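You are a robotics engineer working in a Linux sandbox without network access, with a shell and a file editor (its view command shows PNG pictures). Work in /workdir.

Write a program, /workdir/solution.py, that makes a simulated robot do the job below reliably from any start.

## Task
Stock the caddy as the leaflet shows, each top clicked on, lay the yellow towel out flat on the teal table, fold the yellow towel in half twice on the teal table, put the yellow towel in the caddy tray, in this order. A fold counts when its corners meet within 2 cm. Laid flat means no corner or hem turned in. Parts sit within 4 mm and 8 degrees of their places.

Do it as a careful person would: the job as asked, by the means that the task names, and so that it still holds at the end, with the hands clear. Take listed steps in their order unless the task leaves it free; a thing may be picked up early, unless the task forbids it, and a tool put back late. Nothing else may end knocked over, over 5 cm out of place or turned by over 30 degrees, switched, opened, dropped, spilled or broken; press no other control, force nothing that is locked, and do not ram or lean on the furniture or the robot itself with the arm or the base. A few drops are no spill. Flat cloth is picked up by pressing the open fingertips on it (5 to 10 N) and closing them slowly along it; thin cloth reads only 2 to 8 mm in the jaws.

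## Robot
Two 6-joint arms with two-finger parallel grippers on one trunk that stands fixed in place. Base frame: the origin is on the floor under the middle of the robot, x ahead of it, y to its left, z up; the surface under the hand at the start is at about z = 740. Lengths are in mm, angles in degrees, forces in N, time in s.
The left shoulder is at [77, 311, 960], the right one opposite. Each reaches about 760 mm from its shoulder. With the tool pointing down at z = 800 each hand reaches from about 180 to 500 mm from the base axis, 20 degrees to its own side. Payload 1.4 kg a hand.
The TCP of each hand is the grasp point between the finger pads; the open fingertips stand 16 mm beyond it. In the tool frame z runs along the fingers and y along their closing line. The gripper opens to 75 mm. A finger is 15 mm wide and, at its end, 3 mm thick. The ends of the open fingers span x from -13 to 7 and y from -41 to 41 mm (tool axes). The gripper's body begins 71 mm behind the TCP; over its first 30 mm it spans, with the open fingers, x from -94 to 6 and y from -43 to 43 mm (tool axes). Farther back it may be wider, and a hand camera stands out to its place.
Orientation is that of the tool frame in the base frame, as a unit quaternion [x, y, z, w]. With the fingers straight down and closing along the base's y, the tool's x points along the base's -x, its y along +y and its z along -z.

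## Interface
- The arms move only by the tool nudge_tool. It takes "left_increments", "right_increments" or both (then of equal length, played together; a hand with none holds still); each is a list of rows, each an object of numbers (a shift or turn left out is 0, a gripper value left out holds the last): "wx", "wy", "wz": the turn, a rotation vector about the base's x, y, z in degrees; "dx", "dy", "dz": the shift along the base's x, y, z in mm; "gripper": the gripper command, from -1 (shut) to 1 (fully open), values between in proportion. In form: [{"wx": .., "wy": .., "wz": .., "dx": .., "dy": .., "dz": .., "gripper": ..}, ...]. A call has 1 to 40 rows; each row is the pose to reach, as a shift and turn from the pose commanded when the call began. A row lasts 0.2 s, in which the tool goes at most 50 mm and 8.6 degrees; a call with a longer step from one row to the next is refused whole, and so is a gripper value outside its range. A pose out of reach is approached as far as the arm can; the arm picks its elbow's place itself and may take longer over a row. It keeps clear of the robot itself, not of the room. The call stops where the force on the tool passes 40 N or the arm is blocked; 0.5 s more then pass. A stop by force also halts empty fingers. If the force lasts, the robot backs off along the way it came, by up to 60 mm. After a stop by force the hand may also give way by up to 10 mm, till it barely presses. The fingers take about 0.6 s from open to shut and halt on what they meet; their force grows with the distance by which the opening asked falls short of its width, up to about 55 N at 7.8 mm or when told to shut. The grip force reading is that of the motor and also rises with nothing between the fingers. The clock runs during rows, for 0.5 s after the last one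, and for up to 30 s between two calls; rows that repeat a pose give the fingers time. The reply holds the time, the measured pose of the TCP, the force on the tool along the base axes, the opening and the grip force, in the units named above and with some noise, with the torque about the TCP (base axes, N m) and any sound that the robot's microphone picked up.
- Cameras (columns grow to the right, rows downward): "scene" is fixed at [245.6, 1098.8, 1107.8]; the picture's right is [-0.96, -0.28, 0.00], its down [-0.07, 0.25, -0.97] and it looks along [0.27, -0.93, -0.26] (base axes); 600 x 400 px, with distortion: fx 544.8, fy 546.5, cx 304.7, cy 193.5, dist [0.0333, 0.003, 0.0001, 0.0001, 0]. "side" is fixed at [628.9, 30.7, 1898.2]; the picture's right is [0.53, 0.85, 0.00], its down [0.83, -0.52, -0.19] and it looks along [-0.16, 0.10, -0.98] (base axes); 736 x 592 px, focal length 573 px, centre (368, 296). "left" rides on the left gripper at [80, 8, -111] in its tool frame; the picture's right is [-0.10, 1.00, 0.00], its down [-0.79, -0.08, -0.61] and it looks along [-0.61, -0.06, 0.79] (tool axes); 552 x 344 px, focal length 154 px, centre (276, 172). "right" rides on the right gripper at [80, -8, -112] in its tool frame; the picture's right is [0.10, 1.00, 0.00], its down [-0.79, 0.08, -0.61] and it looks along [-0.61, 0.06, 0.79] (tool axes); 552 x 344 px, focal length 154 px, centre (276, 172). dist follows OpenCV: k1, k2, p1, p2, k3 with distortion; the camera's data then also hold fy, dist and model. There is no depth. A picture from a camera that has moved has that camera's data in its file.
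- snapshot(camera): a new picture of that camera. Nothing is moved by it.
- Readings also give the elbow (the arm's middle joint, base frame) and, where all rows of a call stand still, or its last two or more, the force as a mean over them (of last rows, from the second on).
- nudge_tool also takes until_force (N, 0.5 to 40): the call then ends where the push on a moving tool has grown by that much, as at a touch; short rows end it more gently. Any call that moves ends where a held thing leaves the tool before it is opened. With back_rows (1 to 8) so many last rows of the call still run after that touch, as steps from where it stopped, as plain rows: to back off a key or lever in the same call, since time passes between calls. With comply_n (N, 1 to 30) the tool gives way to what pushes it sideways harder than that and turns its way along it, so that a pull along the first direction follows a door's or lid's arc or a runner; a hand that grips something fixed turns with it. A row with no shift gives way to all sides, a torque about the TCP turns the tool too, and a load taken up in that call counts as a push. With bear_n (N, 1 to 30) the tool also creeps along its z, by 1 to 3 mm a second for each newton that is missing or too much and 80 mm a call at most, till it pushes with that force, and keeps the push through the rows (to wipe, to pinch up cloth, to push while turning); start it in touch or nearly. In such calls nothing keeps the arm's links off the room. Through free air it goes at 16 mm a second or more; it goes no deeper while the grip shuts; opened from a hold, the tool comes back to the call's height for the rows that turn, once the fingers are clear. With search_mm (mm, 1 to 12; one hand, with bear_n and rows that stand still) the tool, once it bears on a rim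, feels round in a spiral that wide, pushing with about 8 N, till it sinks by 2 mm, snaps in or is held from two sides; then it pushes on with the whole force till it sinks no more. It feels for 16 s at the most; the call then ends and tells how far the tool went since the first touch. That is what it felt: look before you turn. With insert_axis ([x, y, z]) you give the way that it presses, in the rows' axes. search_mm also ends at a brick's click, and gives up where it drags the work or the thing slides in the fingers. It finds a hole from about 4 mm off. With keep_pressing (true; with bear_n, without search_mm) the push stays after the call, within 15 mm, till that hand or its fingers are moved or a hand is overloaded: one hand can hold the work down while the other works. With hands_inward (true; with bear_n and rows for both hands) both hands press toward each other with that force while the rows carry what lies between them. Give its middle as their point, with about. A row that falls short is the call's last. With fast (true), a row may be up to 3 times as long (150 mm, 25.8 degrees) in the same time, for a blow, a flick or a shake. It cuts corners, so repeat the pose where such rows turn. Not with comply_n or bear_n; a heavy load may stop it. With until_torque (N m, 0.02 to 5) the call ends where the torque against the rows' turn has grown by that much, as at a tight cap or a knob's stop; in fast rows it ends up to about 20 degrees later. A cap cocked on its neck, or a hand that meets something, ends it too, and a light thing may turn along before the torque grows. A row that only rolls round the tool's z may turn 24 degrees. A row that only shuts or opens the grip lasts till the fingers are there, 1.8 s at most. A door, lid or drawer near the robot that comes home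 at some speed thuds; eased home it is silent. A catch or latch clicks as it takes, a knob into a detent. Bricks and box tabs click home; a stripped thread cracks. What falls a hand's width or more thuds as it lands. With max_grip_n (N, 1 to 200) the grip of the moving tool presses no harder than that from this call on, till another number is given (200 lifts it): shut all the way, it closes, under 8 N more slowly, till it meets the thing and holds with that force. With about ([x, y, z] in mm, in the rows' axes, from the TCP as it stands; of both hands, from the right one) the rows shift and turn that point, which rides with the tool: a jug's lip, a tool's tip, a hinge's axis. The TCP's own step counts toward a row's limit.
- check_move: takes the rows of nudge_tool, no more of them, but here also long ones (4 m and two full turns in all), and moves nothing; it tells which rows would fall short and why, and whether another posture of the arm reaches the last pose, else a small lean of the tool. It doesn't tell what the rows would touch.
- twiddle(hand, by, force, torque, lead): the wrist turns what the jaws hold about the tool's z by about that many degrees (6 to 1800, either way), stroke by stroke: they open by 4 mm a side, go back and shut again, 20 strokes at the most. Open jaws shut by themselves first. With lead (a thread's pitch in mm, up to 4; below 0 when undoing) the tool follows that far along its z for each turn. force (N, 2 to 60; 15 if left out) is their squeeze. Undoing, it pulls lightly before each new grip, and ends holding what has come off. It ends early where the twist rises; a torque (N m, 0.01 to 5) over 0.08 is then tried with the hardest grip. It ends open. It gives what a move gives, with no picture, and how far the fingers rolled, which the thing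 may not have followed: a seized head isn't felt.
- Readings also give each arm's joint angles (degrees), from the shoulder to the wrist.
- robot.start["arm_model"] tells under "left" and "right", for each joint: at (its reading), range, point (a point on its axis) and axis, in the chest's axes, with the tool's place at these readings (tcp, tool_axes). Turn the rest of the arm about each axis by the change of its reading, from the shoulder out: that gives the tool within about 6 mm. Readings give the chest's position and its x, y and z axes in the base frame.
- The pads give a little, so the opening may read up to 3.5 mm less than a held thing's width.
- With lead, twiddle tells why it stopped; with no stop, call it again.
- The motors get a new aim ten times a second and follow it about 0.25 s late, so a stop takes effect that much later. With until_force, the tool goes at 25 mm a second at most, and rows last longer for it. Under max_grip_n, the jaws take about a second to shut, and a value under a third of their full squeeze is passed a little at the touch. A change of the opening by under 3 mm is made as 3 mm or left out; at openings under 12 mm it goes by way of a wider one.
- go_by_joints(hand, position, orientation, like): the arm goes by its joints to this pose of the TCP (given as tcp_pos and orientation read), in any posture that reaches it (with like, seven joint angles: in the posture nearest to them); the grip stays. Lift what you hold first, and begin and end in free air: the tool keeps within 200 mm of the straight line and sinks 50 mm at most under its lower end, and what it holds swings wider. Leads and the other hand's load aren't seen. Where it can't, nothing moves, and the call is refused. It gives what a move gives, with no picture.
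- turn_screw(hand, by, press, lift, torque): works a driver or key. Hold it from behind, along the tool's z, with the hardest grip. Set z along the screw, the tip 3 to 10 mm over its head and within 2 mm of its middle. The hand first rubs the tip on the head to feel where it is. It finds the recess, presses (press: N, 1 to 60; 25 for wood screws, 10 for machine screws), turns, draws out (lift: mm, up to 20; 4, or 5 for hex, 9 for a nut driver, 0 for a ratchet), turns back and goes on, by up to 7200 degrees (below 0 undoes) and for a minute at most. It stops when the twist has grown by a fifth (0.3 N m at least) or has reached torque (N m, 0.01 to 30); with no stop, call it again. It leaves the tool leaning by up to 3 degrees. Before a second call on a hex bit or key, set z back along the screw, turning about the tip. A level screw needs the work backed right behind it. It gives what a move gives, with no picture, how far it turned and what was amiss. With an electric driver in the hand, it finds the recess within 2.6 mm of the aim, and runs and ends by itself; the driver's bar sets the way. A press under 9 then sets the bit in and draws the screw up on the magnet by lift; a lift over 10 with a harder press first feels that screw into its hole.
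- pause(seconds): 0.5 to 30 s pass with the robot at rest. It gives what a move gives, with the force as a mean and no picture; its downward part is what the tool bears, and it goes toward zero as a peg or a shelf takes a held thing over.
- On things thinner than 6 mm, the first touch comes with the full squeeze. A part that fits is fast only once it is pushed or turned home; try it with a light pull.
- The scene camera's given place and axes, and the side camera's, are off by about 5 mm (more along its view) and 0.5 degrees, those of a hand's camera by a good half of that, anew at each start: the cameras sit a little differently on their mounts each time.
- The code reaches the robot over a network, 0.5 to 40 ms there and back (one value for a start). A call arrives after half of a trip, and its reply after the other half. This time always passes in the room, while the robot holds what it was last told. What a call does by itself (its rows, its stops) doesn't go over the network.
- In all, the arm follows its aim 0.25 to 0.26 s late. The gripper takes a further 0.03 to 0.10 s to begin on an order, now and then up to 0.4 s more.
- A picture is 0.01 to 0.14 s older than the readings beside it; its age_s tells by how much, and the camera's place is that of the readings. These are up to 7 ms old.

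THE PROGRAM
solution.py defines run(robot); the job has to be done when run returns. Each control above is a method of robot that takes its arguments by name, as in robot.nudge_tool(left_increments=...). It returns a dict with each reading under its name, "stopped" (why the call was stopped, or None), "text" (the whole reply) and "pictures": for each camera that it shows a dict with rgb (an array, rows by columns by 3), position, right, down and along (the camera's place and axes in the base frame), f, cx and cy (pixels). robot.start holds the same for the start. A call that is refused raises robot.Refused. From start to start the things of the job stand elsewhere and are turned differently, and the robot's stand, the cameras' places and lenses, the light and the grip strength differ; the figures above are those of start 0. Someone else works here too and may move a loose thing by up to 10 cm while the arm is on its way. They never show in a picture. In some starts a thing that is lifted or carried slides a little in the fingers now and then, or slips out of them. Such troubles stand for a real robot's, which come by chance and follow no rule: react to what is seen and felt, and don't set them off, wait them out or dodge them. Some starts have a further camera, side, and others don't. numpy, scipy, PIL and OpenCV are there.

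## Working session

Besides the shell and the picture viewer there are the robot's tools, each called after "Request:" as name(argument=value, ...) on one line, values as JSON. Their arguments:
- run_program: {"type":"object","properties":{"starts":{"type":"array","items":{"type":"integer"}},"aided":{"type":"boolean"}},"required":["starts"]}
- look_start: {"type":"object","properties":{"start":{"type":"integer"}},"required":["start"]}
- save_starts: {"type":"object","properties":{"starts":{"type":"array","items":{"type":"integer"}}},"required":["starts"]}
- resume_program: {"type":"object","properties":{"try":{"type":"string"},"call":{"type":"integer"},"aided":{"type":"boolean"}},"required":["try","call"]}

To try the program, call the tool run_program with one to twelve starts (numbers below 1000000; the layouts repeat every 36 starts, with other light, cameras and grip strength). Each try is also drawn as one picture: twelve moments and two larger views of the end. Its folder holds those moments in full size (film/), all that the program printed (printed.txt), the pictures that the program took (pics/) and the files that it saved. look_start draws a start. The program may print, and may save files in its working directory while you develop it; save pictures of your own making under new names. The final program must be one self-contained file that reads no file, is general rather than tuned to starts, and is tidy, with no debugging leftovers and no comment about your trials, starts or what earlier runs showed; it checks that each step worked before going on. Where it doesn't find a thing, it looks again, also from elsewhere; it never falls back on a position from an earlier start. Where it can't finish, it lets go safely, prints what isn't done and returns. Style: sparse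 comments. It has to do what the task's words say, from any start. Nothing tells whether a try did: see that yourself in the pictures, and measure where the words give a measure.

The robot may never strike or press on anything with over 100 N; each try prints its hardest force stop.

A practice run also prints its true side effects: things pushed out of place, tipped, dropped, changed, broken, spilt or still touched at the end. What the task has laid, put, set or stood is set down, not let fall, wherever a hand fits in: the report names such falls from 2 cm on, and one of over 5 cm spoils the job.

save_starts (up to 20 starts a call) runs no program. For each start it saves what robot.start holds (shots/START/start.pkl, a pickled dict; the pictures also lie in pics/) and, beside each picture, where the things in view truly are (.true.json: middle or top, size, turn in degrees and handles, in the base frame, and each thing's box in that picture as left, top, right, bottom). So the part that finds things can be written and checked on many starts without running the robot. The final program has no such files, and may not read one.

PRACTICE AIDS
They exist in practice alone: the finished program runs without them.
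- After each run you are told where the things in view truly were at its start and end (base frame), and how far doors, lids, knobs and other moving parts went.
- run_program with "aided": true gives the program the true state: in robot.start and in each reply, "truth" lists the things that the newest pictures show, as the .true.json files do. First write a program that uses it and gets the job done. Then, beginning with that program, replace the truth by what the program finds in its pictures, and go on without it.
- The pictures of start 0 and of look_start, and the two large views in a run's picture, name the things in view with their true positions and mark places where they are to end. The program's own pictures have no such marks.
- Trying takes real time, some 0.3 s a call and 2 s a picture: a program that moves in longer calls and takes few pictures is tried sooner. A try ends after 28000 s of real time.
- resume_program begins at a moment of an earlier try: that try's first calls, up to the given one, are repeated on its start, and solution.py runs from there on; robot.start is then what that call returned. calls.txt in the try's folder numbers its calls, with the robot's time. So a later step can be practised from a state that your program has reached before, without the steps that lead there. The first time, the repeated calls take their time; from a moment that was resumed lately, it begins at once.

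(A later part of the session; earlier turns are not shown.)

```bash
cd /workdir; cat src/h_shape.py src/i_towel.py
```

```text
def sharpness(rays):
    """How finely a camera resolves the table at the ends of these rays; 1 from 300 mm straight above."""
    return -300 * rays[..., 2] / (rays ** 2).sum(-1)


class Shape:
    """The towel's outline on the table, pieced together from several views."""

    SIDE = 332.0
    STEP = 2.0

    def __init__(self, views, grid, height=3.0):
        self.grid, points = grid, grid.points(height)
        total, weight, bare = 0.0, 1e-4, 0.0
        for view in views:
            warm = np.clip(0.5 + 2.5 * (np.exp(view.red) - np.exp(view.blue) - 0.1), 0, 1)
            known = cv2.dilate(np.maximum(view.teal, view.cloth()), disc(1))
            values, seen = view.read(np.dstack([warm * known, known, cv2.erode(view.teal, disc(2))]), points)
            trust = seen * sharpness(points - view.p) ** 4
            total, weight = total + trust * values[..., 0], weight + trust * values[..., 1]
            bare = np.maximum(bare, values[..., 2] * (trust > 0.01))
        self.known = weight > 0.01
        self.cover = blur(total / weight * (1 - bare) * self.known, 0.7)
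        count, labels, stats, _ = cv2.connectedComponentsWithStats(np.uint8(self.cover > 0.5))
        self.mask = np.zeros(labels.shape, np.uint8)
        self.area, self.outline = 0.0, np.zeros((0, 2))
        if count > 1:
            contours = cv2.findContours(np.uint8(labels == 1 + np.argmax(stats[1:, 4])), cv2.RETR_EXTERNAL,
                                        cv2.CHAIN_APPROX_NONE)[0]
            cv2.drawContours(self.mask, contours, 0, 1, -1)
            self.area = self.mask.sum() * grid.step ** 2
        if self.area > 1500:
            self.outline = self.trace(contours[0][:, 0, ::-1] * grid.step + grid.low)

    @property
    def centre(self):
        return self.grid.xy[self.mask > 0].mean(0).astype(float)

    def hidden(self):
        """The points of the outline beyond which nothing was seen."""
        sure = cv2.erode(np.float32(self.known), disc(3), borderValue=0)
        return self.outline[sample(sure, self.grid.cells(self.outline) + 0.5) < 0.5]

    def agrees(self, view, xy):
        """Whether a new view shows the towel round that place as it was."""
        points = self.grid.points(3)[norm(self.grid.xy - xy, axis=2) < 110]
        inside = sample(blur(self.mask, 3), self.grid.cells(points[:, :2]) + 0.5)
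        (teal, seen), cloth = view.read(view.teal, points), view.read(view.cloth(), points)[0]
        shares = [(seen * part * wrong).sum() / ((seen * part).sum() + 50)
                  for part, wrong in ((inside > 0.95, teal), (inside < 0.05, cloth))]
        note("agrees", np.array(shares) * 100)  #dev
        return shares[0] < 0.1 and shares[1] < 0.3

    def trace(self, cells):
        """The outline, anticlockwise and evenly spaced."""
        if cv2.contourArea(np.float32(cells), True) < 0:
            cells = cells[::-1]
        smooth = sum(np.roll(cells, k, 0) for k in range(-2, 3)) / 5
        along = unit(np.roll(smooth, -1, 0) - np.roll(smooth, 1, 0))
        outward = np.c_[along[:, 1], -along[:, 0]]
        offsets = np.arange(-4, 5.1, 0.5)
        cover = sample(self.cover, self.grid.cells(smooth[:, None] + offsets[:, None] * outward[:, None]) + 0.5)
        points = smooth + (offsets[0] - 0.25 + 0.5 * (cover > 0.5).sum(1))[:, None] * outward
        points = np.r_[points, points[:1]]
        length = np.r_[0, np.cumsum(norm(np.diff(points, axis=0), axis=1))]
        stations = np.arange(0, length[-1], self.STEP)
        return np.c_[np.interp(stations, length, points[:, 0]), np.interp(stations, length, points[:, 1])]

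    def run(self, index, way, longest=340.0):
        """The line along which the outline leaves a corner, and how far it keeps to a line."""
        points = self.outline[(index + way * np.arange(3, int(longest / self.STEP))) % len(self.outline)]
        centre = points[:14].mean(0)
        along = np.linalg.svd(points[:14] - centre)[2][0]
        along *= np.sign(along @ (points[13] - points[0]))
        count = 14
        while count < len(points):
            chord = unit(points[count] - points[0])
            if np.abs((points[:count] - points[0]) @ [chord[1], -chord[0]]).max() > 2.5 + 0.05 * count:
                break
            count += 1
        return centre, along, self.STEP * (count + 2)

    def corners(self, widest=140.0):
        """The outline's convex corners, anticlockwise."""
        points, found = self.outline, []
        ahead, behind = (unit(np.roll(points, k, 0) - points) for k in (-10, 10))
        angles = np.degrees(np.arctan2(cross(ahead, behind), (ahead * behind).sum(1))) % 360
        least = np.min([np.roll(angles, k) for k in range(-10, 11)], axis=0)
        for index in np.nonzero((angles <= least) & (angles < widest))[0]:
            (a, onward, first), (b, back, second) = self.run(index, 1), self.run(index, -1)
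            meet = a + onward * cross(b - a, back) / max(cross(onward, back), 0.1)
            found.append(Corner(meet if norm(meet - points[index]) < 7 else points[index], (onward, back),
                                (first, second), norm(meet - points[index]), index))
        return found

    def quad(self):
        """The four corners that span most of the outline."""
        quads = itertools.combinations(self.corners(), 4)
        return max(quads, key=lambda quad: cv2.contourArea(np.float32([c.xy for c in quad])), default=None)

    def measure(self):
        """The quad, its sides' lengths and how far the outline strays from it."""
        quad = self.quad()
        if quad is None:
            return None, np.zeros(4), np.inf
        points = np.array([corner.xy for corner in quad])
        polygon = np.float32(points)
        stray = max(abs(cv2.pointPolygonTest(polygon, tuple(point), True)) for point in self.outline)
        return quad, norm(np.roll(points, -1, 0) - points, axis=1), stray


class Corner:
    """A corner of the outline, with its two edges, how far they run straight and how much it is rounded off."""

    def __init__(self, xy, edges, lengths=(0, 0), blunt=0.0, index=0):
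        self.xy, self.edges, self.lengths, self.blunt, self.index = xy, edges, lengths, blunt, index
        self.inward = unit(edges[0] + edges[1])
        self.angle = np.degrees(np.arccos(np.clip(edges[0] @ edges[1], -1, 1)))

    @property
    def bite(self):
        """How deep to pinch it: a clean corner needs little, and then comes out of the jaws without creases."""
        return 25.0 if self.likeness > 0.6 and min(self.lengths) > 70 else 36.0

    @property
    def likeness(self):
        """How much it looks like one of the towel's own corners, from 0 to 1."""
        return np.exp(-((self.angle - 88) / 28) ** 2) * (0.6 + 0.4 * min(*self.lengths, 150) / 150)


def tip_of(R):
    """The way from the TCP to the lowest part of the fingertips."""
    x = np.clip(-1.5 - 40 * R[2, 0], -8, 5)
    return np.r_[(R @ [x, 0, TIP])[:2], min((R @ [edge, 0, TIP])[2] for edge in (-8, 5))]


def tip_pose(xy, height, R):
    return at_height(xy, height) - tip_of(R), R


def toward(R, way):
    """The jaws' closing line on the table, in the sense of that way, and shortened where it runs across it."""
    closing = unit(R[:2, 1])
    return closing * np.clip(2 * closing @ way, -1, 1)


class Grip:
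    """A pinch at the cloth's rim: the outer finger sweeps the rim against the inner one, which stays at the anchor."""

    def __init__(self, corner, yaw, tilt, bite):
        self.corner, self.yaw, self.tilt, self.R = corner, yaw, tilt, attitude(yaw, tilt)
        self.aligned = abs(heading(yaw + 90) @ corner.inward)
        self.bite = bite if self.aligned > 0.85 else max(bite, 34.0)
        self.opening = self.bite + 7
        self.xy = corner.xy + (self.bite - self.opening / 2) * corner.inward
        self.anchor = self.xy + self.opening / 2 * toward(self.R, corner.inward)

    def at(self, corner):
        return Grip(corner, self.yaw, self.tilt, self.bite)


class Handler:
    """Looks at the towel, pinches it, carries it and lets it go."""

    PRESS = 6.5

    def __init__(self, cell):
        self.cell, self.scene, self.rig = cell, cell.scene, cell.rig
        self.left, self.right = cell.arms
        self.shape, self.views = None, []
        self.last = self.scene.towel.corners.mean(0) if self.scene.towel else self.scene.caddy.xy - [0, 500]

    def outlook(self, arm, points, known, sides, other):
        """The free pose from which the camera shows most of what isn't known of the points, and what it adds."""
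        (shift, axes), options = arm.model.eye(), []
        for dx, dy, height in itertools.product((-240, -170, -100, -30), sides, (200, 270)):
            spot = np.maximum(points[:, :2].mean(0) + [dx, dy * arm.sign], [215, -700])
            for turned, tilt in itertools.product(range(-90, 91, 30), (-18, 0, 18, 36)):
                p, R = at_height(spot, height), attitude(arm.radial(spot) + turned, tilt)
                rays = points - p - R @ shift
                u, v, depth = (rays @ R @ axes).T
                sight = (abs(u) < 1.65 * depth) & (abs(v) < depth) & ((abs(u) > 0.75 * depth) | (v < -0.22 * depth))
                gain = sight * ~Trunk.hides(p + R @ shift, rays) * sharpness(rays) ** 2
                options.append((np.exp(-4 * (known + gain)).mean() + abs(turned) / 3000, p, R, gain))
        for _, p, R, gain in sorted(options, key=lambda option: option[0])[:200]:
            if (arm.model.reaches(p, R, 50) and clearance([(p, R)], OPEN, self.scene.obstacles()) > 25
                    and all(apart(arm.model.body(p, R), body) > 50 for body in other)):
                return (p, R), gain
        return None, 0.0

    def views_of(self, xy, sides=(130, 220)):
        """New views of these places on the table, by both hands where they can."""
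        points, goals, known = np.c_[xy, np.full(len(xy), TABLE)], {}, 0.0
        first = self.cell.nearest_arm(xy.mean(0))
        for arm in (first, self.cell.other(first)):
            goal, gain = self.outlook(arm, points, known, sides, [hand.model.body(*goals[hand]) for hand in goals])
            known = known + gain
            if goal:
                goals[arm] = goal
            else:
                self.cell.park(arm)
        if goals:
            self.cell.go_together(goals)
        return [self.snap(arm) for arm in goals]

    def snap(self, arm):
        view = arm.snap()
        self.scene.register(view)
        return view

    def look(self, reach=200):
        """Finds the towel's whole outline."""
        home = self.scene.caddy.xy - [0, 380]
        for xy in (self.last, home, home - [0, 300], home + [150, -150], self.scene.caddy.xy, self.last):
            grid = Grid(xy - 400, xy + 400, 2)
            self.views = self.views_of(xy + Grid((-reach, -reach), (reach + 1, reach + 1), reach / 4).xy.reshape(-1, 2))
            for more in range(3, -1, -1):
                shape = Shape(self.views, grid)
                if shape.area < 6000:
                    break
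                self.shape, self.last, self.scene.towel = shape, shape.centre, Heap(shape.outline)
                hidden = shape.hidden()
                hidden = hidden[hidden[:, 0] > self.cell.near_edge() + 8]
                if len(hidden) < 8 or not more:
                    show(self, "shape")  #dev
                    return shape
                beyond = hidden[::3] + 50 * unit(hidden[::3] - shape.centre)
                self.views += self.views_of(np.r_[hidden[::3], beyond], (-100, 0, 130, 220))
        raise Failure("the towel is not to be found")

    def grips(self, arm, corner, bite, least=0.0, wanted=None):
        """Ways to pinch a corner, as (cost, grip), the cheapest first."""
        radial, found = arm.radial(corner.xy), []
        obstacles = self.scene.obstacles(self.scene.towel)
        if corner.xy[0] < self.cell.near_edge() + 6:
            return []
        for yaw in bearing(corner.inward) + np.arange(0, 360, 15):
            turned, options = wrap(yaw - radial), []
            for tilt in (0, 10, 18, 25, 31, 37, 43) if abs(turned) < 100 else ():
                grip = Grip(corner, radial + turned, tilt, bite)
                bend = arm.model.bend(*tip_pose(grip.xy, 0, grip.R)) if grip.aligned >= least else 0
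                options += [(0.4 * tilt + 0.8 * max(52 - bend, 0), grip)] * int(bend > 24)
                if bend > 52:
                    break
            if options:
                cost, grip = min(options, key=lambda option: option[0])
                pose = tip_pose(grip.xy, 0, grip.R)
                room = clearance([pose], grip.opening, obstacles)
                pushed = clearance([arm.model.command(*pose, -self.PRESS * UP)], grip.opening, [Trunk], table=False)
                twist = 0 if wanted is None else max(abs(wrap(yaw - wanted)) - 55, 0) / 4
                if room > 5 and pushed > 12:
                    found.append((cost + abs(turned) / 25 + 25 * max(0.93 - grip.aligned, 0) + twist
                                  + 0.3 * max(25 - room, 0), grip))
        return sorted(found, key=lambda item: item[0])

    def pair(self, corners, wanted):
        """The best grips of both hands on two corners, and their cost."""
        options = [[(cost, grip, arm.model.body(*tip_pose(grip.anchor, 0, grip.R))) for cost, grip in
                    self.grips(arm, corner, corner.bite, 0.8 * (corner.angle > 125), wanted)]
                   for arm, corner in zip(self.cell.arms, corners)]
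        for left, right in sorted(itertools.product(*options), key=lambda two: two[0][0] + two[1][0]):
            if apart(left[2], right[2]) > 45:
                return left[0] + right[0], {self.left: left[1], self.right: right[1]}
        return np.inf, None

    def take(self, grips, refine=None):
        """Pinches the cloth. Returns the grips as they were made, or None with the hands empty."""
        goals = {arm: arm.raised(*tip_pose(grip.xy, 0, grip.R), TABLE + 100, 0) for arm, grip in grips.items()}
        if None in goals.values() or self.cell.go_together(goals):
            return None
        views = [self.snap(arm) for arm in grips]
        if not all(self.shape.agrees(view, grip.xy) for view, grip in zip(views, grips.values())):
            return None
        shape = Shape(self.views + views, self.shape.grid)
        corners = refine(shape) if refine else shape.corners(165)
        for arm, grip in grips.items():
            nearest = min(corners, key=lambda corner: norm(corner.xy - grip.corner.xy), default=grip.corner)
            note("take", arm.side, "yaw", int(grip.yaw), "tilt", grip.tilt, "al", grip.aligned, "bite", grip.bite, grip.corner.xy, "moved", nearest.xy - grip.corner.xy, "angle", int(nearest.angle), true_corner(self, nearest.xy))  #dev
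            grips[arm] = grip.at(nearest) if norm(nearest.xy - grip.corner.xy) < 25 else grip
            arm.trust_readings()
        self.rig.move({arm: [Step(*goals[arm], grip.opening), Step(*tip_pose(grip.xy, 14, grip.R), pace=14)]
                       for arm, grip in grips.items()})
        push = -self.PRESS * UP
        for arm in grips:
            arm.trust_readings()
        self.rig.move({arm: [Step(*tip_pose(grip.xy, 0, grip.R), pace=4),
                             Step(*tip_pose(grip.xy, 0, grip.R), force=push, rows=3),
                             Step(*tip_pose(grip.xy, 0, grip.R), force=push, rows=2),
                             Step(*tip_pose(grip.anchor, 0, grip.R), 13.0, 1.1 * push, rows=8),
                             Step(*tip_pose(grip.anchor, 0, grip.R), 0.0, 1.1 * push)]
                       for arm, grip in grips.items()}, rest=2)
        note("shut", [(arm.width, arm.pose()[0] - tip_pose(grip.anchor, 0, grip.R)[0], arm.force[2]) for arm, grip in grips.items()])  #dev
        self.rig.move({arm: [Step(*tip_pose(grip.anchor, 0, grip.R), rows=2),
                             Step(*tip_pose(grip.anchor, 14, grip.R), pace=7)] for arm, grip in grips.items()})
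        held(self, grips, "taken")  #dev
        if self.holds(grips):
            return grips
        self.let_go({arm: -grip.corner.inward for arm, grip in grips.items()})
        return None

    @staticmethod
    def holds(arms):
        return all(arm.width > 0.8 for arm in arms)

    def posture(self, arm, xy, height, yaw):
        """The most upright pose that has the fingertips there without stretching the arm."""
        radial, options = arm.radial(xy), []
        upright = attitude(radial + np.clip(wrap(yaw - radial), -104, 104))
        for swing in range(0, int(min(47 + height / 6, 76)), 3):
            pose = tip_pose(xy, height, arm.swung(upright, xy, swing))
            options.append((min(arm.model.bend(*pose), 48), swing, pose))
            if options[-1][0] == 48:
                break
        note("UNREACHED", arm.side, xy, height) if max(option[0] for option in options) < 20 else None  #dev
        return max(options, key=lambda option: option[:2])[2]

    def carry(self, paths, pace=22.0, rest=1):
        """Takes the fingertips through (xy, height, yaw) places; tells whether the cloth is still held."""
        stopped = self.rig.move({arm: [Step(*self.posture(arm, *place), pace=pace) for place in path]
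                                 for arm, path in paths.items()}, rest)
        return self.holds(paths) and not stopped

    def tip(self, arm):
        p, R = arm.pose()
        return p + tip_of(R)

    def let_go(self, ways, stroke=0.0, opening=32.0):
        """Opens with the inner finger at rest; that finger then strokes the rim flat, the way the rim points."""
        plans = {}
        for arm, way in ways.items():
            p, R = arm.pose()
            arm.trust_readings()
            opened = p + np.r_[(opening - arm.width) / 2 * toward(R, way), 1 + opening / 2 * abs(R[2, 1])]
            end = opened + np.r_[stroke * way, 0]
            plans[arm] = [Step(opened, R, opening), Step(opened, R), Step(end, R, pace=6), Step(end + 22 * UP, R, pace=8),
                          Step(*(arm.raised(end, R, end[2] + 70, 0) or (end + 40 * UP, R)), pace=20)]
        self.rig.move(plans, rest=0)

    def abandon(self, arms):
        """Lowers what is still held onto the table, and lets go."""
        note("ABANDON", [(arm.side, arm.width) for arm in arms])  #dev
        for arm in [arm for arm in arms if self.holds([arm])]:
            tip, yaw = self.tip(arm), bearing(arm.pose()[1][:, 1]) - 90
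            xy = np.array([max(tip[0], self.cell.near_edge() + 150), min(tip[1], self.scene.caddy.xy[1] - 280)])
            self.cell.park(self.cell.other(arm)) if not self.holds([self.cell.other(arm)]) else None
            self.carry({arm: [(xy, max(tip[2] - TABLE, 30), yaw), (xy + [60, 0], 25, yaw)]})
            self.let_go({arm: heading(0)})
            self.last = xy
        shut = {arm: heading(0) for arm in arms if arm.asked < 20}
        if shut:
            self.let_go(shut)
```

```bash
cd /workdir; cat src/j_fold.py src/y_main.py src/z_dev.py; cat mock.py
```

```text
class Folder(Handler):
    """Lays the towel flat, folds it twice and puts it in the tray."""

    def __init__(self, cell):
        super().__init__(cell)
        self.dropped = np.zeros((0, 2))

    def run(self):
        for _ in range(4):
            if self.fold_once(*self.flatten()) and self.fold_again() and self.stow():
                return
            return  #dev
        raise Failure("the towel is not folded in the tray")

    def bounds(self):
        """How far left the towel may lie, and the x of its far hem when it is laid out."""
        caddy = self.scene.caddy.world([[-113, -148, 0], [113, -148, 0]])
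        return min(caddy[:, 1].min() - 48, 110.0), max(self.cell.near_edge() + Shape.SIDE + 28, 580.0)

    def is_flat(self):
        quad, sides, stray = self.shape.measure()
        note("flat?", sides, "stray", stray, "area", self.shape.area / Shape.SIDE ** 2, quad and np.array([c.angle for c in quad]))  #dev
        return np.abs(sides - Shape.SIDE).max() < 13 and stray < 13 and self.shape.area > 0.965 * Shape.SIDE ** 2

    def flatten(self):
        for _ in range(7):
            checkpoint(self, "flatten")  #dev
            self.look()
            plan = self.is_flat() and self.plan_fold()
            if plan:
                return plan
            self.improve()
        raise Failure("the towel does not lie flat")

    def promise(self, a, b):
        """How likely two corners of the outline are the ends of one hem, and a hem that wasn't just tried."""
        count, distance = len(self.shape.outline), norm(a.xy - b.xy)
        rim = Shape.STEP * min((a.index - b.index) % count, (b.index - a.index) % count)
        straight = np.exp(-((distance - Shape.SIDE) / 20) ** 2 - ((rim - distance) / 20) ** 2)
        again = all((norm(self.dropped - corner.xy, axis=1) < 70).any() for corner in (a, b))
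        return (a.likeness + b.likeness + 0.8 * min(distance / Shape.SIDE, 1) + straight * a.likeness * b.likeness
                - max(rim - Shape.SIDE - 30, 0) / 150 - max(distance - Shape.SIDE - 15, 0) / 40 - 0.8 * again)

    def improve(self):
        shape, (limit, far) = self.shape, self.bounds()
        corners = shape.corners(160)
        pairs = sorted(((self.promise(*two), two) for two in itertools.combinations(corners, 2)
                        if norm(two[0].xy - two[1].xy) > 120), key=lambda item: -item[0])
        shift = np.array([far - 170 - shape.centre[0], limit - shape.outline[:, 1].max()])
        options = []
        for promise, two in pairs[:6]:
            if options and promise < max(option[0] for option in options):
                break
            for order in (two, two[::-1]):
                across = bearing(order[0].xy - order[1].xy)
                if abs(wrap(across - 90)) < 115:
                    cost, grips = self.pair(order, across - 90)
                    note("pair", promise, order[0].xy, order[1].xy, cost)  #dev
                    if grips:
                        options.append((promise - cost / 100, grips))
        merit, grips = max(options, key=lambda option: option[0], default=(-9, None))
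        self.dropped = np.zeros((0, 2))
        if norm(shift) > 60 and pairs and merit < pairs[0][0] - 0.6 and self.drag(corners, shift):
            return
        if grips:
            self.hang_out(grips)

    def drag(self, corners, shift):
        """Pulls the towel along by its leading corner."""
        for corner in sorted(corners, key=lambda corner: 0.5 * max(corner.angle - 100, 0) - corner.xy @ unit(shift)):
            options = [(cost + norm(corner.xy + shift - arm.model.base[:2]) / 20, arm, grip) for arm in self.cell.arms
                       for cost, grip in self.grips(arm, corner, corner.bite, 0.8 * (corner.angle > 125))[:1]]
            if options:
                _, arm, grip = min(options, key=lambda option: option[0])
                note("drag", arm.side, corner.xy, shift)  #dev
                self.cell.park(self.cell.other(arm))
                if self.take({arm: grip}):
                    end = grip.xy + shift
                    self.carry({arm: [(xy, 18, grip.yaw) for xy in line(grip.anchor, end, 5)[1:]] + [(end, 7, grip.yaw)]})
                    self.let_go({arm: -corner.inward})
                    self.last = self.last + shift
                return True
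        return False

    def hang_out(self, grips):
        """Lifts the towel with both hands, draws it taut between them and lays it down by dragging it forward."""
        grips = self.take(grips)
        if grips is None:
            return
        left, right = grips[self.left].anchor, grips[self.right].anchor
        middle, span, across = (left + right) / 2, norm(left - right), bearing(left - right)
        turned, (limit, far) = wrap(90 - across), self.bounds()
        near = max(far - 420, 195)

        def places(stations):
            return {arm: [(np.array(centre) + arm.sign * width / 2 * heading(across + share * turned), height,
                           grips[arm].yaw + share * turned) for centre, width, height, share in stations] for arm in grips}

        top = np.array([max(near + 30, 270), limit - Shape.SIDE / 2])
        rise = [(middle + t * (top - middle), span, height, t) for t, height in ((0, 60), (0.25, 170), (0.6, 290), (1, 380))]
        good = self.carry(places(rise), 28)
        for _ in range(9):
            if not good:
                break
            asked = span + 22
            top[1] = limit - 18 - max(asked, 290) / 2
            good = self.carry(places([(top, asked, 380, 1)]), 12, 2)
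            span = norm(self.tip(self.left) - self.tip(self.right))
            if span < asked - 9:
                break
        note("stretch", asked, span, self.left.force, self.right.force) if good else None  #dev
        held(self, grips, "taut")  #dev
        y = top[1]
        way = [((near, y), span, 380, 1), ((near + 8, y), span, 325, 1)]
        way += [((x, y), span, height, 1) for x, height in line((near + 8, 325), (far - 55, 25), 6)[1:]]
        if good and self.carry(places(way + [((far - 20, y), span, 7, 1)]), 20):
            held(self, grips, "laid")  #dev
            self.dropped = np.array([self.tip(arm)[:2] for arm in grips])
            self.let_go({arm: heading(45 * arm.sign) for arm in grips}, 18)
            self.last = np.array([far - Shape.SIDE / 2, y])
        else:
            self.abandon(grips)

    def plan_fold(self):
        """The grips on the far or on the near hem, and the corners that they are to meet."""
        quad, plans = self.shape.quad(), []
        k = int(np.argmax([quad[k].xy[0] + quad[k - 1].xy[0] for k in range(4)]))
        far, near = (quad[k], quad[k - 1]), (quad[k - 3], quad[k - 2])
        for corners, partners, extra in ((far, near, 0), (near, far, 40)):
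            if all(norm(corner.xy - arm.model.base[:2]) < 680 for arm, corner in zip(self.cell.arms, partners)):
                cost, grips = self.pair(corners, bearing(far[0].xy - far[1].xy) - 90)
                plans += [(cost + extra, grips, partners)] if grips else []
        note("fold plans", [round(plan[0]) for plan in plans])  #dev
        return min(plans, key=lambda plan: plan[0])[1:] if plans else None

    def arch(self, arm, grip, goal, height):
        """The fingertips' way that folds the gripped rim over onto the goal, and the way the rim then points."""
        way = unit(goal - grip.corner.xy)
        end = grip.anchor + 2 * ((grip.corner.xy + goal) / 2 - grip.anchor) @ way * way
        apex, twist = 0.42 * norm(end - grip.anchor), 2 * wrap(bearing(way) - grip.yaw - 90, 180)
        obstacles = self.scene.obstacles(self.scene.towel)
        for share in (1, 0.75, 0.5, 0.25, 0):
            path = [(grip.anchor + t * (end - grip.anchor), max(rise * apex, height), grip.yaw + share * twist * min(1.2 * t, 1))
                    for t, rise in ((0.1, 0.3), (0.3, 0.72), (0.45, 1), (0.55, 1), (0.75, 0.65), (0.95, 0.25), (1, 0))]
            if clearance([self.posture(arm, *place) for place in path[4:]], 34, obstacles) > 12:
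                break
        note("arch", arm.side, "twist", twist, share, "end", end)  #dev
        return path, 2 * (grip.corner.inward @ way) * way - grip.corner.inward

    def fold_over(self, grips, goals, height):
        arches = {arm: self.arch(arm, grip, goals[arm], height) for arm, grip in grips.items()}
        if not self.carry({arm: path for arm, (path, _) in arches.items()}, 16):
            self.abandon(grips)
            return False
        held(self, grips, "over")  #dev
        self.let_go({arm: way for arm, (_, way) in arches.items()})
        return True

    def fold_once(self, grips, partners):
        grips = self.take(grips)
        if grips is None:
            return False
        self.last = (self.last + (partners[0].xy + partners[1].xy) / 2) / 2
        done = self.fold_over(grips, {arm: partner.xy for arm, partner in zip(grips, partners)}, 10)
        quad, sides, stray = self.look().measure()
        note("half?", sides, "stray", stray)  #dev
        return done and quad is not None

    @staticmethod
    def middles(shape):
        quad = shape.quad() or []
        return [Corner((a.xy + b.xy) / 2, (heading(bearing(b.xy - a.xy) + 1), heading(bearing(b.xy - a.xy) + 179)),
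                       (norm(b.xy - a.xy) / 2,) * 2) for a, b in zip(quad, quad[1:] + quad[:1])]

    def fold_again(self):
        checkpoint(self, "fold again")  #dev
        ends = sorted(self.middles(self.shape), key=lambda middle: middle.xy[1])[::3]
        options = [(cost + norm(ends[1].xy - arm.model.base[:2]) / 20, arm, grip) for arm in self.cell.arms
                   for cost, grip in self.grips(arm, ends[0], 28, 0.99)[:1]]
        _, arm, grip = min(options, key=lambda option: option[0])
        self.cell.park(self.cell.other(arm))
        grips = self.take({arm: grip}, self.middles)
        if grips is None:
            return False
        self.last = self.last + [0, Shape.SIDE / 4]
        done = self.fold_over(grips, {arm: ends[1].xy}, 16)
        quad, sides, stray = self.look(130).measure()
        note("quarter?", sides, "stray", stray)  #dev
        return done and quad is not None

    def stow(self):
        checkpoint(self, "stow")  #dev
        arm, caddy = self.left, self.scene.caddy
        centre = self.shape.centre
        options = [(cost + 10 * side.inward[1], grip) for side in self.middles(self.shape)
                   for cost, grip in self.grips(arm, side, 36, 0.85)[:1]]
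        options.sort(key=lambda option: option[0])
        self.cell.park(self.right)
        grips = self.take({arm: options[0][1]}, self.middles)
        if grips is None:
            return False
        grip = grips[arm]
        outward, tray = -grip.corner.inward, caddy.world(Caddy.TRAY)[:2]
        turned = wrap(np.degrees(caddy.pose[2]) - bearing(outward), 90)
        way, yaw = heading(bearing(outward) + turned), grip.yaw + turned
        end = tray + (grip.anchor - centre) @ outward * way
        path = [(grip.anchor - 40 * outward, 70, grip.yaw), (grip.anchor - 70 * outward, 150, grip.yaw),
                (grip.anchor - 70 * outward, 290, grip.yaw), (end - 125 * way, 290, yaw)]
        if not self.carry({arm: path}, 22, 3):
            return self.abandon(grips)
        held(self, grips, "carried")  #dev
        path = [(end - 125 * way, 160, yaw), (end - 115 * way, 130, yaw), (end - 70 * way, 100, yaw), (end - 25 * way, 58, yaw), (end, 28, yaw)]
        self.carry({arm: path}, 12)
        held(self, grips, "in tray")  #dev
        self.let_go({arm: way})
        self.last = tray
        self.views = self.views_of(tray + Grid((-120, -120), (121, 121), 30).xy.reshape(-1, 2), (-100, 0, 130))
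        show(self, "end")  #dev
        return True


def run(robot):
    cell = Cell(robot)
    try:
        cell.survey()
        Stocker(cell).run()
        Folder(cell).run()
    except Failure as failure:
        print("Not done:", failure)


import os, pickle, time, traceback
DEV = {'t0': time.time(), 'log': None, 'n': 0, 'time': 0}
cv2.setNumThreads(1)
np.set_printoptions(precision=1, suppress=True, linewidth=200)


def note(*words):
    text = ' '.join('%.2f' % w if isinstance(w, (float, np.floating)) else str(w) for w in words)
    print('[%d %.0fs %.0fr]' % (DEV['n'], DEV['time'], time.time() - DEV['t0']), text, file=DEV['log'], flush=True)


def keep(name, rgb):
    if DEV['log'] or DEV.get('dir'):
        cv2.imwrite(os.path.join(DEV.get('dir', '.'), '%04d_%s.png' % (DEV['n'], name)), np.clip(rgb, 0, 255).astype(np.uint8)[..., ::-1])


class Recorder:
    def __init__(self, robot):
        self.robot, self.start, self.Refused = robot, robot.start, robot.Refused
        self.file = open('calls.pkl', 'wb'); DEV['log'] = open('notes.txt', 'w'); self.put('start', {}, robot.start)

    def put(self, name, args, reply):
        r = dict(reply)
        if 'truth' in r: DEV['truth'] = {t['name']: t for t in r['truth']}
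        DEV['time'] = r.get('time', DEV['time'])
        r['pictures'] = {k: dict(p, rgb=cv2.imencode('.png', p['rgb'])[1]) for k, p in r.get('pictures', {}).items()}
        pickle.dump((name, args, r), self.file); self.file.flush()

    def __getattr__(self, name):
        def call(**args):
            DEV['n'] += 1
            try: reply = getattr(self.robot, name)(**args)
            except self.Refused as e:
                self.put(name, args, {'refused': str(e)}); note('REFUSED', e); raise
            self.put(name, args, reply)
            return reply
        return call


_run = globals().get('run')


def run(robot):
    robot = Recorder(robot)
    try: globals().get('trial', _run)(robot)
    except Exception:
        note(traceback.format_exc()); print(traceback.format_exc()[-300:])


NAMES = {'tin': 'wax tin', 'applicator': 'wax applicator', 'bottle': 'polish bottle', 'lid': 'wax tin lid', 'cap': 'polish cap', 'grip': 'applicator grip'}


def _offset(self):
    t = DEV.get('truth', {}).get('waxing caddy')
    if t and self.scene.caddy: DEV['off'] = np.r_[self.scene.caddy.xy - t['centre'][:2], 0]
    return DEV.get('off', np.zeros(3))


def _truth(self, name, foot, view=None, held=False):
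    t = DEV.get('truth', {}).get(NAMES[name])
    if not t: return ''
    return 'true-est %s tilt %s' % (np.r_[t['centre'][:2], t['centre'][2] - t['size'][2] / 2] + _offset(self) - foot, t.get('tilt'))


def _report(self, tag):
    s = self.scene
    note(tag, 'caddy', s.caddy.pose, 'off', _offset(self), 'leaflet', s.leaflet and s.leaflet.pose, {k: p.xy for k, p in s.parts.items()})


Cell.truth, Cell.report = _truth, _report


class _Out(pickle.Pickler):
    def persistent_id(self, obj):
        if isinstance(obj, type) and globals().get(obj.__name__) is obj: return obj.__name__
        if isinstance(obj, Recorder) or type(obj).__name__ == 'Replay': return 'robot'
        if isinstance(obj, np.ndarray) and obj.ndim > 1 and obj.size > 150000: return 'none'


def checkpoint(state, tag=''):
    if DEV['log']:
        with open('state_%04d.pkl' % DEV['n'], 'wb') as f: _Out(f).dump(state)
        note('checkpoint', tag)


def restore(path, robot):
    class In(pickle.Unpickler):
        def persistent_load(self, name): return robot if name == 'robot' else None if name == 'none' else globals()[name]
    DEV['n'] = int(path[-8:-4])
    return In(open(path, 'rb')).load()


def _towel(h):
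    t = DEV.get('truth', {}).get('yellow towel')
    return (np.array(t['own_corners']) + _offset(h.cell) - [0, 0, TABLE], t) if t else (None, None)


def true_corner(h, xy):
    c, t = _towel(h)
    if c is None: return ''
    k = int(np.argmin(norm(c[:, :2] - xy, axis=1)))
    return 'true %d at %s' % (k, np.r_[c[k, :2] - xy, c[k, 2]])


def _flat(c): return ' '.join('(%d %d %d)' % tuple(p) for p in c.round())


def held(h, grips, tag):
    for arm in grips: keep(tag.replace(' ', '') + '_' + arm.side, arm.snap().rgb)
    try: keep(tag.replace(' ', '') + '_scene', h.rig.call('snapshot', camera='scene')['pictures']['scene']['rgb']) if tag in ('taut', 'over', 'carried') else None
    except Exception: pass
    c, t = _towel(h)
    note(tag, [(arm.side, arm.width, (h.tip(arm) - [0, 0, TABLE]).round()) for arm in grips], '' if c is None else _flat(c))


def show(h, tag):
    c, t = _towel(h); s = h.shape
    g = Grid(h.last - 250, h.last + 250, 1.25)
    im = np.ascontiguousarray(np.clip(g.average(h.views, lambda v: v.rgb, 3, 0.001)[0], 0, 255).astype(np.uint8))
    f = lambda p: tuple(np.int32(g.cells(p[:2]) + .5))
    if tag != 'end':
        for p in s.outline: cv2.circle(im, f(p), 0, (255, 0, 0), -1)
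        for k in s.corners(160): cv2.putText(im, '%d' % k.angle, f(k.xy - 22 * k.inward + [4, -12]), 0, .4, (0, 0, 0))
    if c is not None:
        for k, p in enumerate(c): cv2.circle(im, f(p), 2, (0, 0, 255), 1); cv2.putText(im, '%d:%d' % (k, p[2]), f(p + [-8 * (k - 1.5), 4, 0]), 0, .35, (255, 255, 255))
        note(tag, _flat(c), 'open', t['lies_open'], 'top', t['top_z'] - TABLE, 'area', s.area / 332 ** 2)
    keep(tag, im)
from surveys import *
import time
m=module()
d=pickle.load(open('cache/009_start0.pkl','rb'))
start0=pickle.load(open('shots/0/start.pkl','rb'))
class Mock:
    class Refused(Exception): pass
    def __init__(s,caddy):
        s.start=start0; s.M={k:m.Model(start0,k) for k in ('left','right')}
        s.q={k:np.radians(start0[k+'_joint angles'])[m.Model.JOINTS] for k in s.M}; s.cmd={k:s.M[k].chain(s.q[k])[:2] for k in s.M}
        s.w={k:75. for k in s.M}; s.near=caddy[0]-169; s.poly=None; s.t=0; s.worst=99; s.apart=999
    def reading(s):
        r={'stopped':None,'text':'','heard':'','time':s.t}
        for k,M in s.M.items():
            r[k+'_joint angles']=list(np.degrees(np.insert(s.q[k],2,0))); r[k+'_tcp_pos']=M.chain(s.q[k])[0]; r[k+'_grip_width']=max(s.w[k],4); r[k+'_contact_force']=[0,0,0]
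        return r
    def nudge_tool(s,**a):
        n=0
        for k,M in s.M.items():
            rows=a.get(k+'_increments')
            if not rows: continue
            prev=np.zeros(6); n=len(rows)
            for row in rows:
                v=np.array([row.get(x,0) for x in ('dx','dy','dz','wx','wy','wz')])
                assert m.norm((v-prev)[:3])<=50 and m.norm((v-prev)[3:])<=8.6,(v,prev); prev=v
            p,R=s.cmd[k]; s.cmd[k]=(p+v[:3],m.turn(np.radians(v[3:]))@R); s.w[k]=(row['gripper']+1)*37.5
            e=M.errors; M.errors=e*0; s.q[k],miss=M.joints(*s.cmd[k]); M.errors=e
            if miss>2: print('MISS',k,miss,s.cmd[k][0])
        s.t+=n*.2+.5; m.DEV['time']=s.t; m.DEV['n']+=1
        s.apart=min(s.apart,m.apart(*[s.M[k].body(*s.M[k].tool(s.q[k])) for k in s.M]))
        return s.reading()
    def snapshot(s,camera):
        p,R,_=s.M[camera].camera(s.q[camera]); im=np.zeros((344,552,3),np.uint8)+90
        px=np.dstack(np.meshgrid(np.arange(552)+.5,np.arange(344)+.5)); rays=(px-[276,172])/154@R[:,:2].T+R[:,2]
        t=(743-p[2])/np.minimum(rays[...,2],-1e-3); xy=p[:2]+t[...,None]*rays[...,:2]
        im[(xy[...,0]>s.near)&(xy[...,0]<s.near+676)&(np.abs(xy[...,1])<1000)]=(80,112,110)
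        mask=np.zeros((1200,2000),np.uint8); cv2.fillPoly(mask,[np.int32((s.poly+[0,1000])[:,::-1])],255)
        im[m.sample(mask,xy[...,::-1]+[1000,0])>128]=(190,160,25)
        return {'pictures':{camera:dict(rgb=im,f=154.,cx=276.,cy=172.)}}
def rect(c,a,b,yaw=0): return np.array([[a,b],[-a,b],[-a,-b],[a,-b]])/2@m.turn([0,0,np.radians(yaw)])[:2,:2].T+c
def trial(caddy,towel,verbose=False):
    rob=Mock(caddy); m.DEV['n']=0; cell=m.Cell(rob); sc=cell.scene; sc.caddy=m.Caddy(caddy); sc.register=lambda v:None; sc.edges['near']=m.TableEdge((rob.near,0),(-1,0),1300)
    for a in cell.arms: a.model.fingers=1
    for n in ('bottle','applicator','tin'): sc.parts[n]=m.Part(n,sc.caddy.well(n),8)
    sc.leaflet=m.Leaflet((caddy[0]+150,caddy[1]),0)
    rob.poly=np.array([[-50,-150],[-70,-60],[-60,40],[0,160],[100,60],[120,-70],[50,-90]])+towel; sc.towel=m.Heap(rob.poly)
    m.held=lambda *a:None; m.show=lambda *a:None
    h=m.Folder(cell); lg=h.let_go
    def let_go(arms,*a):
        who=sys._getframe(1).f_code.co_name; tips=[h.tip(a) for a in arms]; lg(arms,*a); print('   released in',who,tips)
        c=rob.poly.mean(0)
        if who=='drag': rob.poly=rob.poly+tips[0][:2]-rob.poly[3]
        elif who=='hang_out': rob.poly=rect([tips[0][0]-146,(tips[0][1]+tips[1][1])/2 if tips[0][1]-tips[1][1]<330 else tips[0][1]-135],332,332,2)
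        elif who=='fold_over' and len(tips)==2: rob.poly=rect(c+[81*np.sign(tips[0][0]-c[0]),0],170,332,2)
        elif who=='fold_over': rob.poly=rect(c+[0,81],170,170,2)
    h.let_go=let_go
    tip=h.tip
    def limited(arm):
        p=tip(arm)
        if arm is h.right and p[2]>1000: p[1]=max(p[1],tip(h.left)[1]-295)
        return p
    h.tip=limited
    t=time.time(); h.run(); print(caddy,'sim',rob.t,'calls',m.DEV['n'],'cpu',time.time()-t,'apart',rob.apart)
if __name__=='__main__':
    for c,t in (((420,155),(380,-400)),((470,305),(506,-260)),((320,405),(371,-170)),((320,155),(350,-427))): trial(c,np.array(t))
```

```bash
cd /workdir; cat src/c_scene.py; cat ed.py build.py
```

```text
TOWARD_TEAL = np.array([-1.0, 0.5, 0.5])


class Landmark:
    """Something at rest on the table, with a place (x, y, yaw) that the pictures refine."""

    SPREAD = np.array([40.0, 40.0, 1e-4])

    def __init__(self, xy, yaw=0.0):
        self.pose = np.array([xy[0], xy[1], yaw], float)
        self.first = self.pose.copy()

    @property
    def xy(self):
        return self.pose[:2].copy()

    def world(self, local):
        return np.asarray(local, float) @ turn([0, 0, self.pose[2]]).T + at_height(self.pose, 0)

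    def local(self, points):
        return (points - at_height(self.pose, 0)) @ turn([0, 0, self.pose[2]])

    def slope(self, points, gradient):
        return np.c_[gradient[:, :2], (gradient * np.cross(UP, points - at_height(self.pose, 0))).sum(1)]

    def border(self, view):
        """Points, tangents and trust along the thing's border with the teal top."""
        return np.zeros((0, 3)), np.zeros((0, 3)), np.zeros(0)

    def match(self, view, span):
        """Model points in sight, their normals, the edges found there and the trust in each."""
        points, tangents, trust = self.border(view)
        seen = view.sees(points)
        points, trust, (at, normals) = points[seen], trust[seen], view.across(points[seen], tangents[seen])
        found, size = find_edges(view.rgb, at, normals, span, TOWARD_TEAL)
        good = (size > 8) & (sample(view.teal, found + 2.5 * normals) > 0.5)
        good &= sample(view.clear, found - 3 * normals) > 0.9
        return points, normals, found, trust * good * self.accepts(view, found - 2 * normals)

    def accepts(self, view, inside):
        return sample(view.teal, inside) < 0.5


class TableEdge(Landmark):
    def __init__(self, xy, outward, length):
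        super().__init__(xy)
        self.outward, self.length = np.array([*outward, 0.0]), length

    def border(self, view):
        along = np.cross(self.outward, UP)
        points = self.world(line(-along * self.length / 2, along * self.length / 2, int(self.length / 20)))
        above = (self.world(np.zeros(3)) - view.p) @ self.outward > 15
        points = points[above & (norm(points - view.p, axis=1) < 750)]
        return points, np.tile(along, (len(points), 1)), np.full(len(points), 0.5)


class Caddy(Landmark):
    SPREAD = np.array([40.0, 40.0, np.radians(3)])
    HALF = np.array([113.0, 148.0])
    WALL, BLOCK, FLOOR = 28.5, 23.7, 8.0
    TRAY = (0, 35, FLOOR)
    WELLS = {"bottle": (72, -113, 20.8), "applicator": (0, -113, 24.8), "tin": (-72, -113, 26.8)}

    def __init__(self, xy, yaw=0.0):
        super().__init__(xy, yaw)
        self.filled = set()

    def well(self, name):
        return self.world([*self.WELLS[name][:2], self.BLOCK])

    def border(self, view):
        (x, y), eye, pieces = self.HALF, self.local(view.p)[:2], []
        for a, b, top in (((x, y), (-x, y), self.WALL), ((-x, y), (-x, -72), self.WALL),
                          ((-x, -84), (-x, -y), self.BLOCK), ((-x, -y), (x, -y), self.BLOCK),
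                          ((x, -y), (x, -84), self.BLOCK), ((x, -72), (x, y), self.WALL)):
            along, count = unit(np.subtract(b, a)), int(norm(np.subtract(b, a)) / 10)
            height = 0.0 if (eye - a) @ [along[1], -along[0]] > 0 else top
            pieces.append((line((*a, height), (*b, height), count, 0.04), np.tile([*along, 0], (count, 1)),
                           np.full(count, 1.0 if height else 0.3)))
        points, tangents, trust = (np.concatenate(column) for column in zip(*pieces))
        return self.world(points), tangents @ turn([0, 0, self.pose[2]]).T, trust

    def accepts(self, view, inside):
        return sample(view.wood, inside) > 0.5

    def gap(self, points):
        local = self.local(points)
        block = (np.abs(local) - [*self.HALF, self.BLOCK + 1]).max(-1)
        return np.minimum(block, (np.abs(local - [0, 35, 0]) - [113, 113, self.WALL + 1.5]).max(-1))

    def match(self, view, span):
        matches = [super().match(view, span)]
        for name, (_, _, radius) in self.WELLS.items():
            if span <= 3 and name not in self.filled and norm(self.well(name) - view.p) < 420:
                rim = rings([(radius, 0)], 24)
                rim = rim[view.sees(rim + self.well(name))]
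                at, normals = view.across(rim + self.well(name), np.cross(UP, rim) / radius)
                found, size = find_edges(view.rgb, at, normals, span, np.full(3, 1 / 3))
                good = (size > 8) & (sample(view.wood, found + 2 * normals) > 0.5)
                matches.append((rim + self.well(name), normals, found, 1.0 * good))
        return tuple(np.concatenate(column) for column in zip(*matches))

    def refine(self, views):
        for span in (8, 6, 4, 3, 2):
            H, g = np.diag([0.01, 0.01, 10.0]), np.zeros(3)
            for view in views:
                match = self.match(view, span)
                miss, weight, gradient, _ = equations(view, *match, 0.3 * span)
                J = self.slope(match[0], gradient)
                H, g = H + J.T @ (J * weight[:, None]), g + J.T @ (weight * miss)
            self.pose -= np.linalg.solve(H, g)
        self.first = self.pose.copy()

    @classmethod
    def search(cls, views, yaws=(0,)):
        grid = Grid((120, -400), (800, 800), 4)
        wood, teal = (grid.average(views, pick, 22)[0] for pick in (lambda v: v.wood, lambda v: v.teal))
        patch, found = grid.patch(220), []
        for yaw in yaws:
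            beyond = (np.abs(patch @ np.array([heading(yaw), heading(yaw + 90)]).T) - cls.HALF).max(2)
            score = mean_under(wood - teal, beyond < 0) + 0.5 * mean_under(teal - wood, (beyond >= 0) & (beyond < 30))
            found.append((*grid.best(score), yaw))
        xy, score, yaw = max(found, key=lambda item: item[1])
        return cls(xy, np.radians(yaw)) if score > 0.25 else None


def support(view, match, within=1.2):
    """How many of a match's points lie on an edge, and how many were in sight."""
    points, normals, found, trust = match
    miss = np.abs(((view.project(points) - found) * normals).sum(1))
    return int(((trust > 0) & (miss < within)).sum()), len(points)


def equations(view, points, normals, found, trust, scale=0.6):
    miss = ((view.project(points) - found) * normals).sum(1)
    gradient = view.gradient(points, normals)
    by_camera = np.c_[-gradient, np.cross(gradient, points - view.p)]
    return miss, trust / (scale ** 2 + miss ** 2), gradient, by_camera


class Scene:
    """What is known of the table, kept in step with the arms' calibration by a bundle adjustment."""

    def __init__(self, models):
        self.models, self.views, self.kept = list(models), [], 0
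        self.caddy, self.edges, self.parts = None, {}, {}
        self.leaflet, self.towel = None, None
        self.columns, self.covariance = {}, None
        self.random = np.random.default_rng(0)

    def landmarks(self):
        return [self.caddy, *self.edges.values(), *(part for part in self.parts.values() if part.foot == 0)]

    def obstacles(self, *but):
        things = [Trunk, self.caddy, self.leaflet, self.towel, *self.parts.values()]
        return [thing for thing in things if thing is not None and thing not in but]

    def doubt(self, view):
        """The covariance of the view's pose against the caddy."""
        if self.covariance is None:
            spread = view.slope * view.model.SPREAD
            return spread @ spread.T + np.diag([20.0, 20.0, 0, 0, 0, 0]) ** 2 + view.slack
        anchor = self.caddy if self.caddy in self.columns else self.views[0].marks[0][0]
        J = np.zeros((6, len(self.covariance)))
        J[:, self.columns[view.model]] = view.slope
        J[:2, self.columns[anchor]] = -np.eye(3)[:2]
        return J @ self.covariance @ J.T + view.slack

    def scatter(self, view, doubt):
        """Tries many poses for a view whose pose is still far off, and keeps the best."""
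        points, tangents, _ = (np.concatenate(c) for c in zip(*(m.border(view) for m in self.landmarks())))
        seen = view.sees(points)
        if seen.sum() < 15:
            return
        normals, offsets = view.across(points[seen], tangents[seen])[1], points[seen] - view.p
        root, mean, spread = np.linalg.cholesky(doubt), np.zeros(6), 1.3 * np.eye(6)
        for sigma in (5, 4, 3, 2, 1.5, 1.2):
            teal, draws = blur(view.teal, sigma), mean + self.random.standard_normal((500, 6)) @ spread.T
            moves = draws @ root.T
            frames = np.array([turn(move[3:]) @ view.R for move in moves])
            at = view.pixels((offsets - moves[:, None, :3]) @ frames)
            score = (sample(teal, at + 1.5 * sigma * normals) - sample(teal, at - 1.5 * sigma * normals)).sum(1)
            elite = draws[np.argsort(0.3 * (draws ** 2).sum(1) - score)[:30]]
            mean, spread = elite.mean(0), np.linalg.cholesky(1.5 * np.cov(elite.T) + 1e-3 * np.eye(6))
        view.play = root @ mean
        view.place()

    def register(self, view):
        """Finds the view's pose from the things in it, and leaves out those that aren't where they were."""
        doubt = 2 * self.doubt(view)
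        blur_px = view.focal * np.sqrt(np.trace(doubt[3:, 3:]) + np.trace(doubt[:3, :3]) / 300 ** 2)
        if blur_px > 3.5:
            self.scatter(view, doubt)
        landmarks, firmness = self.landmarks(), np.linalg.inv(doubt)
        for span in (6, 4, 3, 3, 2, 2)[0 if blur_px > 3.5 else 2:]:
            matches = [landmark.match(view, span) for landmark in landmarks]
            joined = [np.concatenate(column) for column in zip(*matches)]
            for _ in range(2):
                miss, weight, _, J = equations(view, *joined, 0.3 * span)
                view.play = view.play - np.linalg.solve(J.T @ (J * weight[:, None]) + firmness,
                                                        J.T @ (weight * miss) + firmness @ view.play)
                view.place()
        view.marks = []
        for landmark, match in zip(landmarks, matches):
            self.mark(view, landmark, match)

    @staticmethod
    def mark(view, landmark, match):
        hits, count = support(view, match)
        if hits >= max(6, 0.4 * count):
            good = match[3] > 0
            view.marks.append((landmark, landmark.local(match[0][good]), *(item[good] for item in match[1:])))

    def add(self, view):
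        self.register(view)
        if view.marks:
            self.views.append(view)
            del self.views[self.kept:max(self.kept, len(self.views) - 24)]
            for old in self.views[:-9] if self.kept else ():
                old.forget()
            self.adjust()

    def adjust(self, rounds=2):
        landmarks = list({id(mark[0]): mark[0] for view in self.views for mark in view.marks}.values())
        blocks = ([(m, "errors", m.MEAN, np.diag(m.SPREAD ** -2.0)) for m in self.models]
                  + [(m, "pose", m.first, np.diag(m.SPREAD ** -2.0)) for m in landmarks]
                  + [(v, "play", np.zeros(6), np.linalg.inv(v.slack)) for v in self.views])
        ends = np.cumsum([len(block[2]) for block in blocks])
        columns = {block[0]: np.arange(end - len(block[2]), end) for block, end in zip(blocks, ends)}
        for _ in range(rounds):
            H, g = np.zeros((ends[-1], ends[-1])), np.zeros(ends[-1])

            def include(where, J, weight, miss):
                H[np.ix_(where, where)] += J.T @ (J * weight[:, None])
                g[where] += J.T @ (weight * miss)

            for owner, name, mean, firmness in blocks:
                H[np.ix_(columns[owner], columns[owner])] += firmness
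                g[columns[owner]] += firmness @ (getattr(owner, name) - mean)
            for model in self.models:
                if model.fingers is not None:
                    shift, axes = model.eye()
                    J = axes.T @ np.c_[-np.eye(3), np.cross(np.eye(3), shift).T]
                    include(columns[model][6:12], J, np.array([4.0, 4.0, 1.0]), -shift @ axes - model.fingers)
            for view in self.views:
                for landmark, local, normals, found, trust in view.marks:
                    points = landmark.world(local)
                    miss, weight, gradient, J = equations(view, points, normals, found, trust)
                    include(np.r_[columns[view.model], columns[landmark], columns[view]],
                            np.c_[J @ view.slope, landmark.slope(points, gradient), J], weight, miss)
            scale = np.diag(H) ** -0.5
            covariance = scale[:, None] * np.linalg.inv(H * np.outer(scale, scale)) * scale
            step = covariance @ g
            for owner, name, _, _ in blocks:
                setattr(owner, name, getattr(owner, name) - step[columns[owner]])
            for view in self.views:
                view.place()
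        self.columns, self.covariance = columns, covariance

    def find_table(self, views):
        """The near and the side edges of the teal top."""
        grid = Grid((40, -1100), (1000, 1100), 3)
        teal, seen = grid.average(views, lambda view: view.teal, 0, 0.02)

        def rise(axis, sign, part):
            inner, outer = np.roll(teal, -4 * sign, axis), np.roll(seen - teal, 4 * sign, axis)
            score = blur((inner * outer * part).sum(1 - axis)[:, None], 1.5)[12:-12, 0]
            return grid.low[axis] + grid.step * (12 + np.argmax(score)), score.max() * grid.step

        near, length = rise(0, 1, grid.xy[..., 0] < self.caddy.xy[0])
        if length > 120:
            self.edges["near"] = TableEdge((near, self.caddy.xy[1] - 300), (-1, 0), 1300)
        for name, sign in (("right", 1), ("left", -1)):
            y, length = rise(1, sign, sign * (self.caddy.xy[1] - grid.xy[..., 1]) > 200)
            if length > 150:
                self.edges[name] = TableEdge((near + 330, y), (0, -sign), 600)
def sub(path,a,b,count=1):
    path='/workdir/src/'+path; t=open(path).read(); assert a in t,(path,a); open(path,'w').write(t.replace(a,b,count))
def between(path,a,b,new):
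    path='/workdir/src/'+path; t=open(path).read(); i=t.index(a); j=t.index(b,i) if b else len(t); open(path,'w').write(t[:i]+new+t[j:])
import sys,glob,re
def text(final=False,tail=None):
    s=''.join(open(f).read() for f in sorted(glob.glob('/workdir/src/[a-y]_*.py')))
    if final: return ''.join(l for l in s.splitlines(True) if '#dev' not in l)
    return s+open('/workdir/src/z_dev.py').read()+(open(tail).read() if tail else '')
if __name__=='__main__':
    a=sys.argv[1:]
    open('/workdir/solution.py','w').write(text('final' in a,a[0] if a and a[0]!='final' else None))
```

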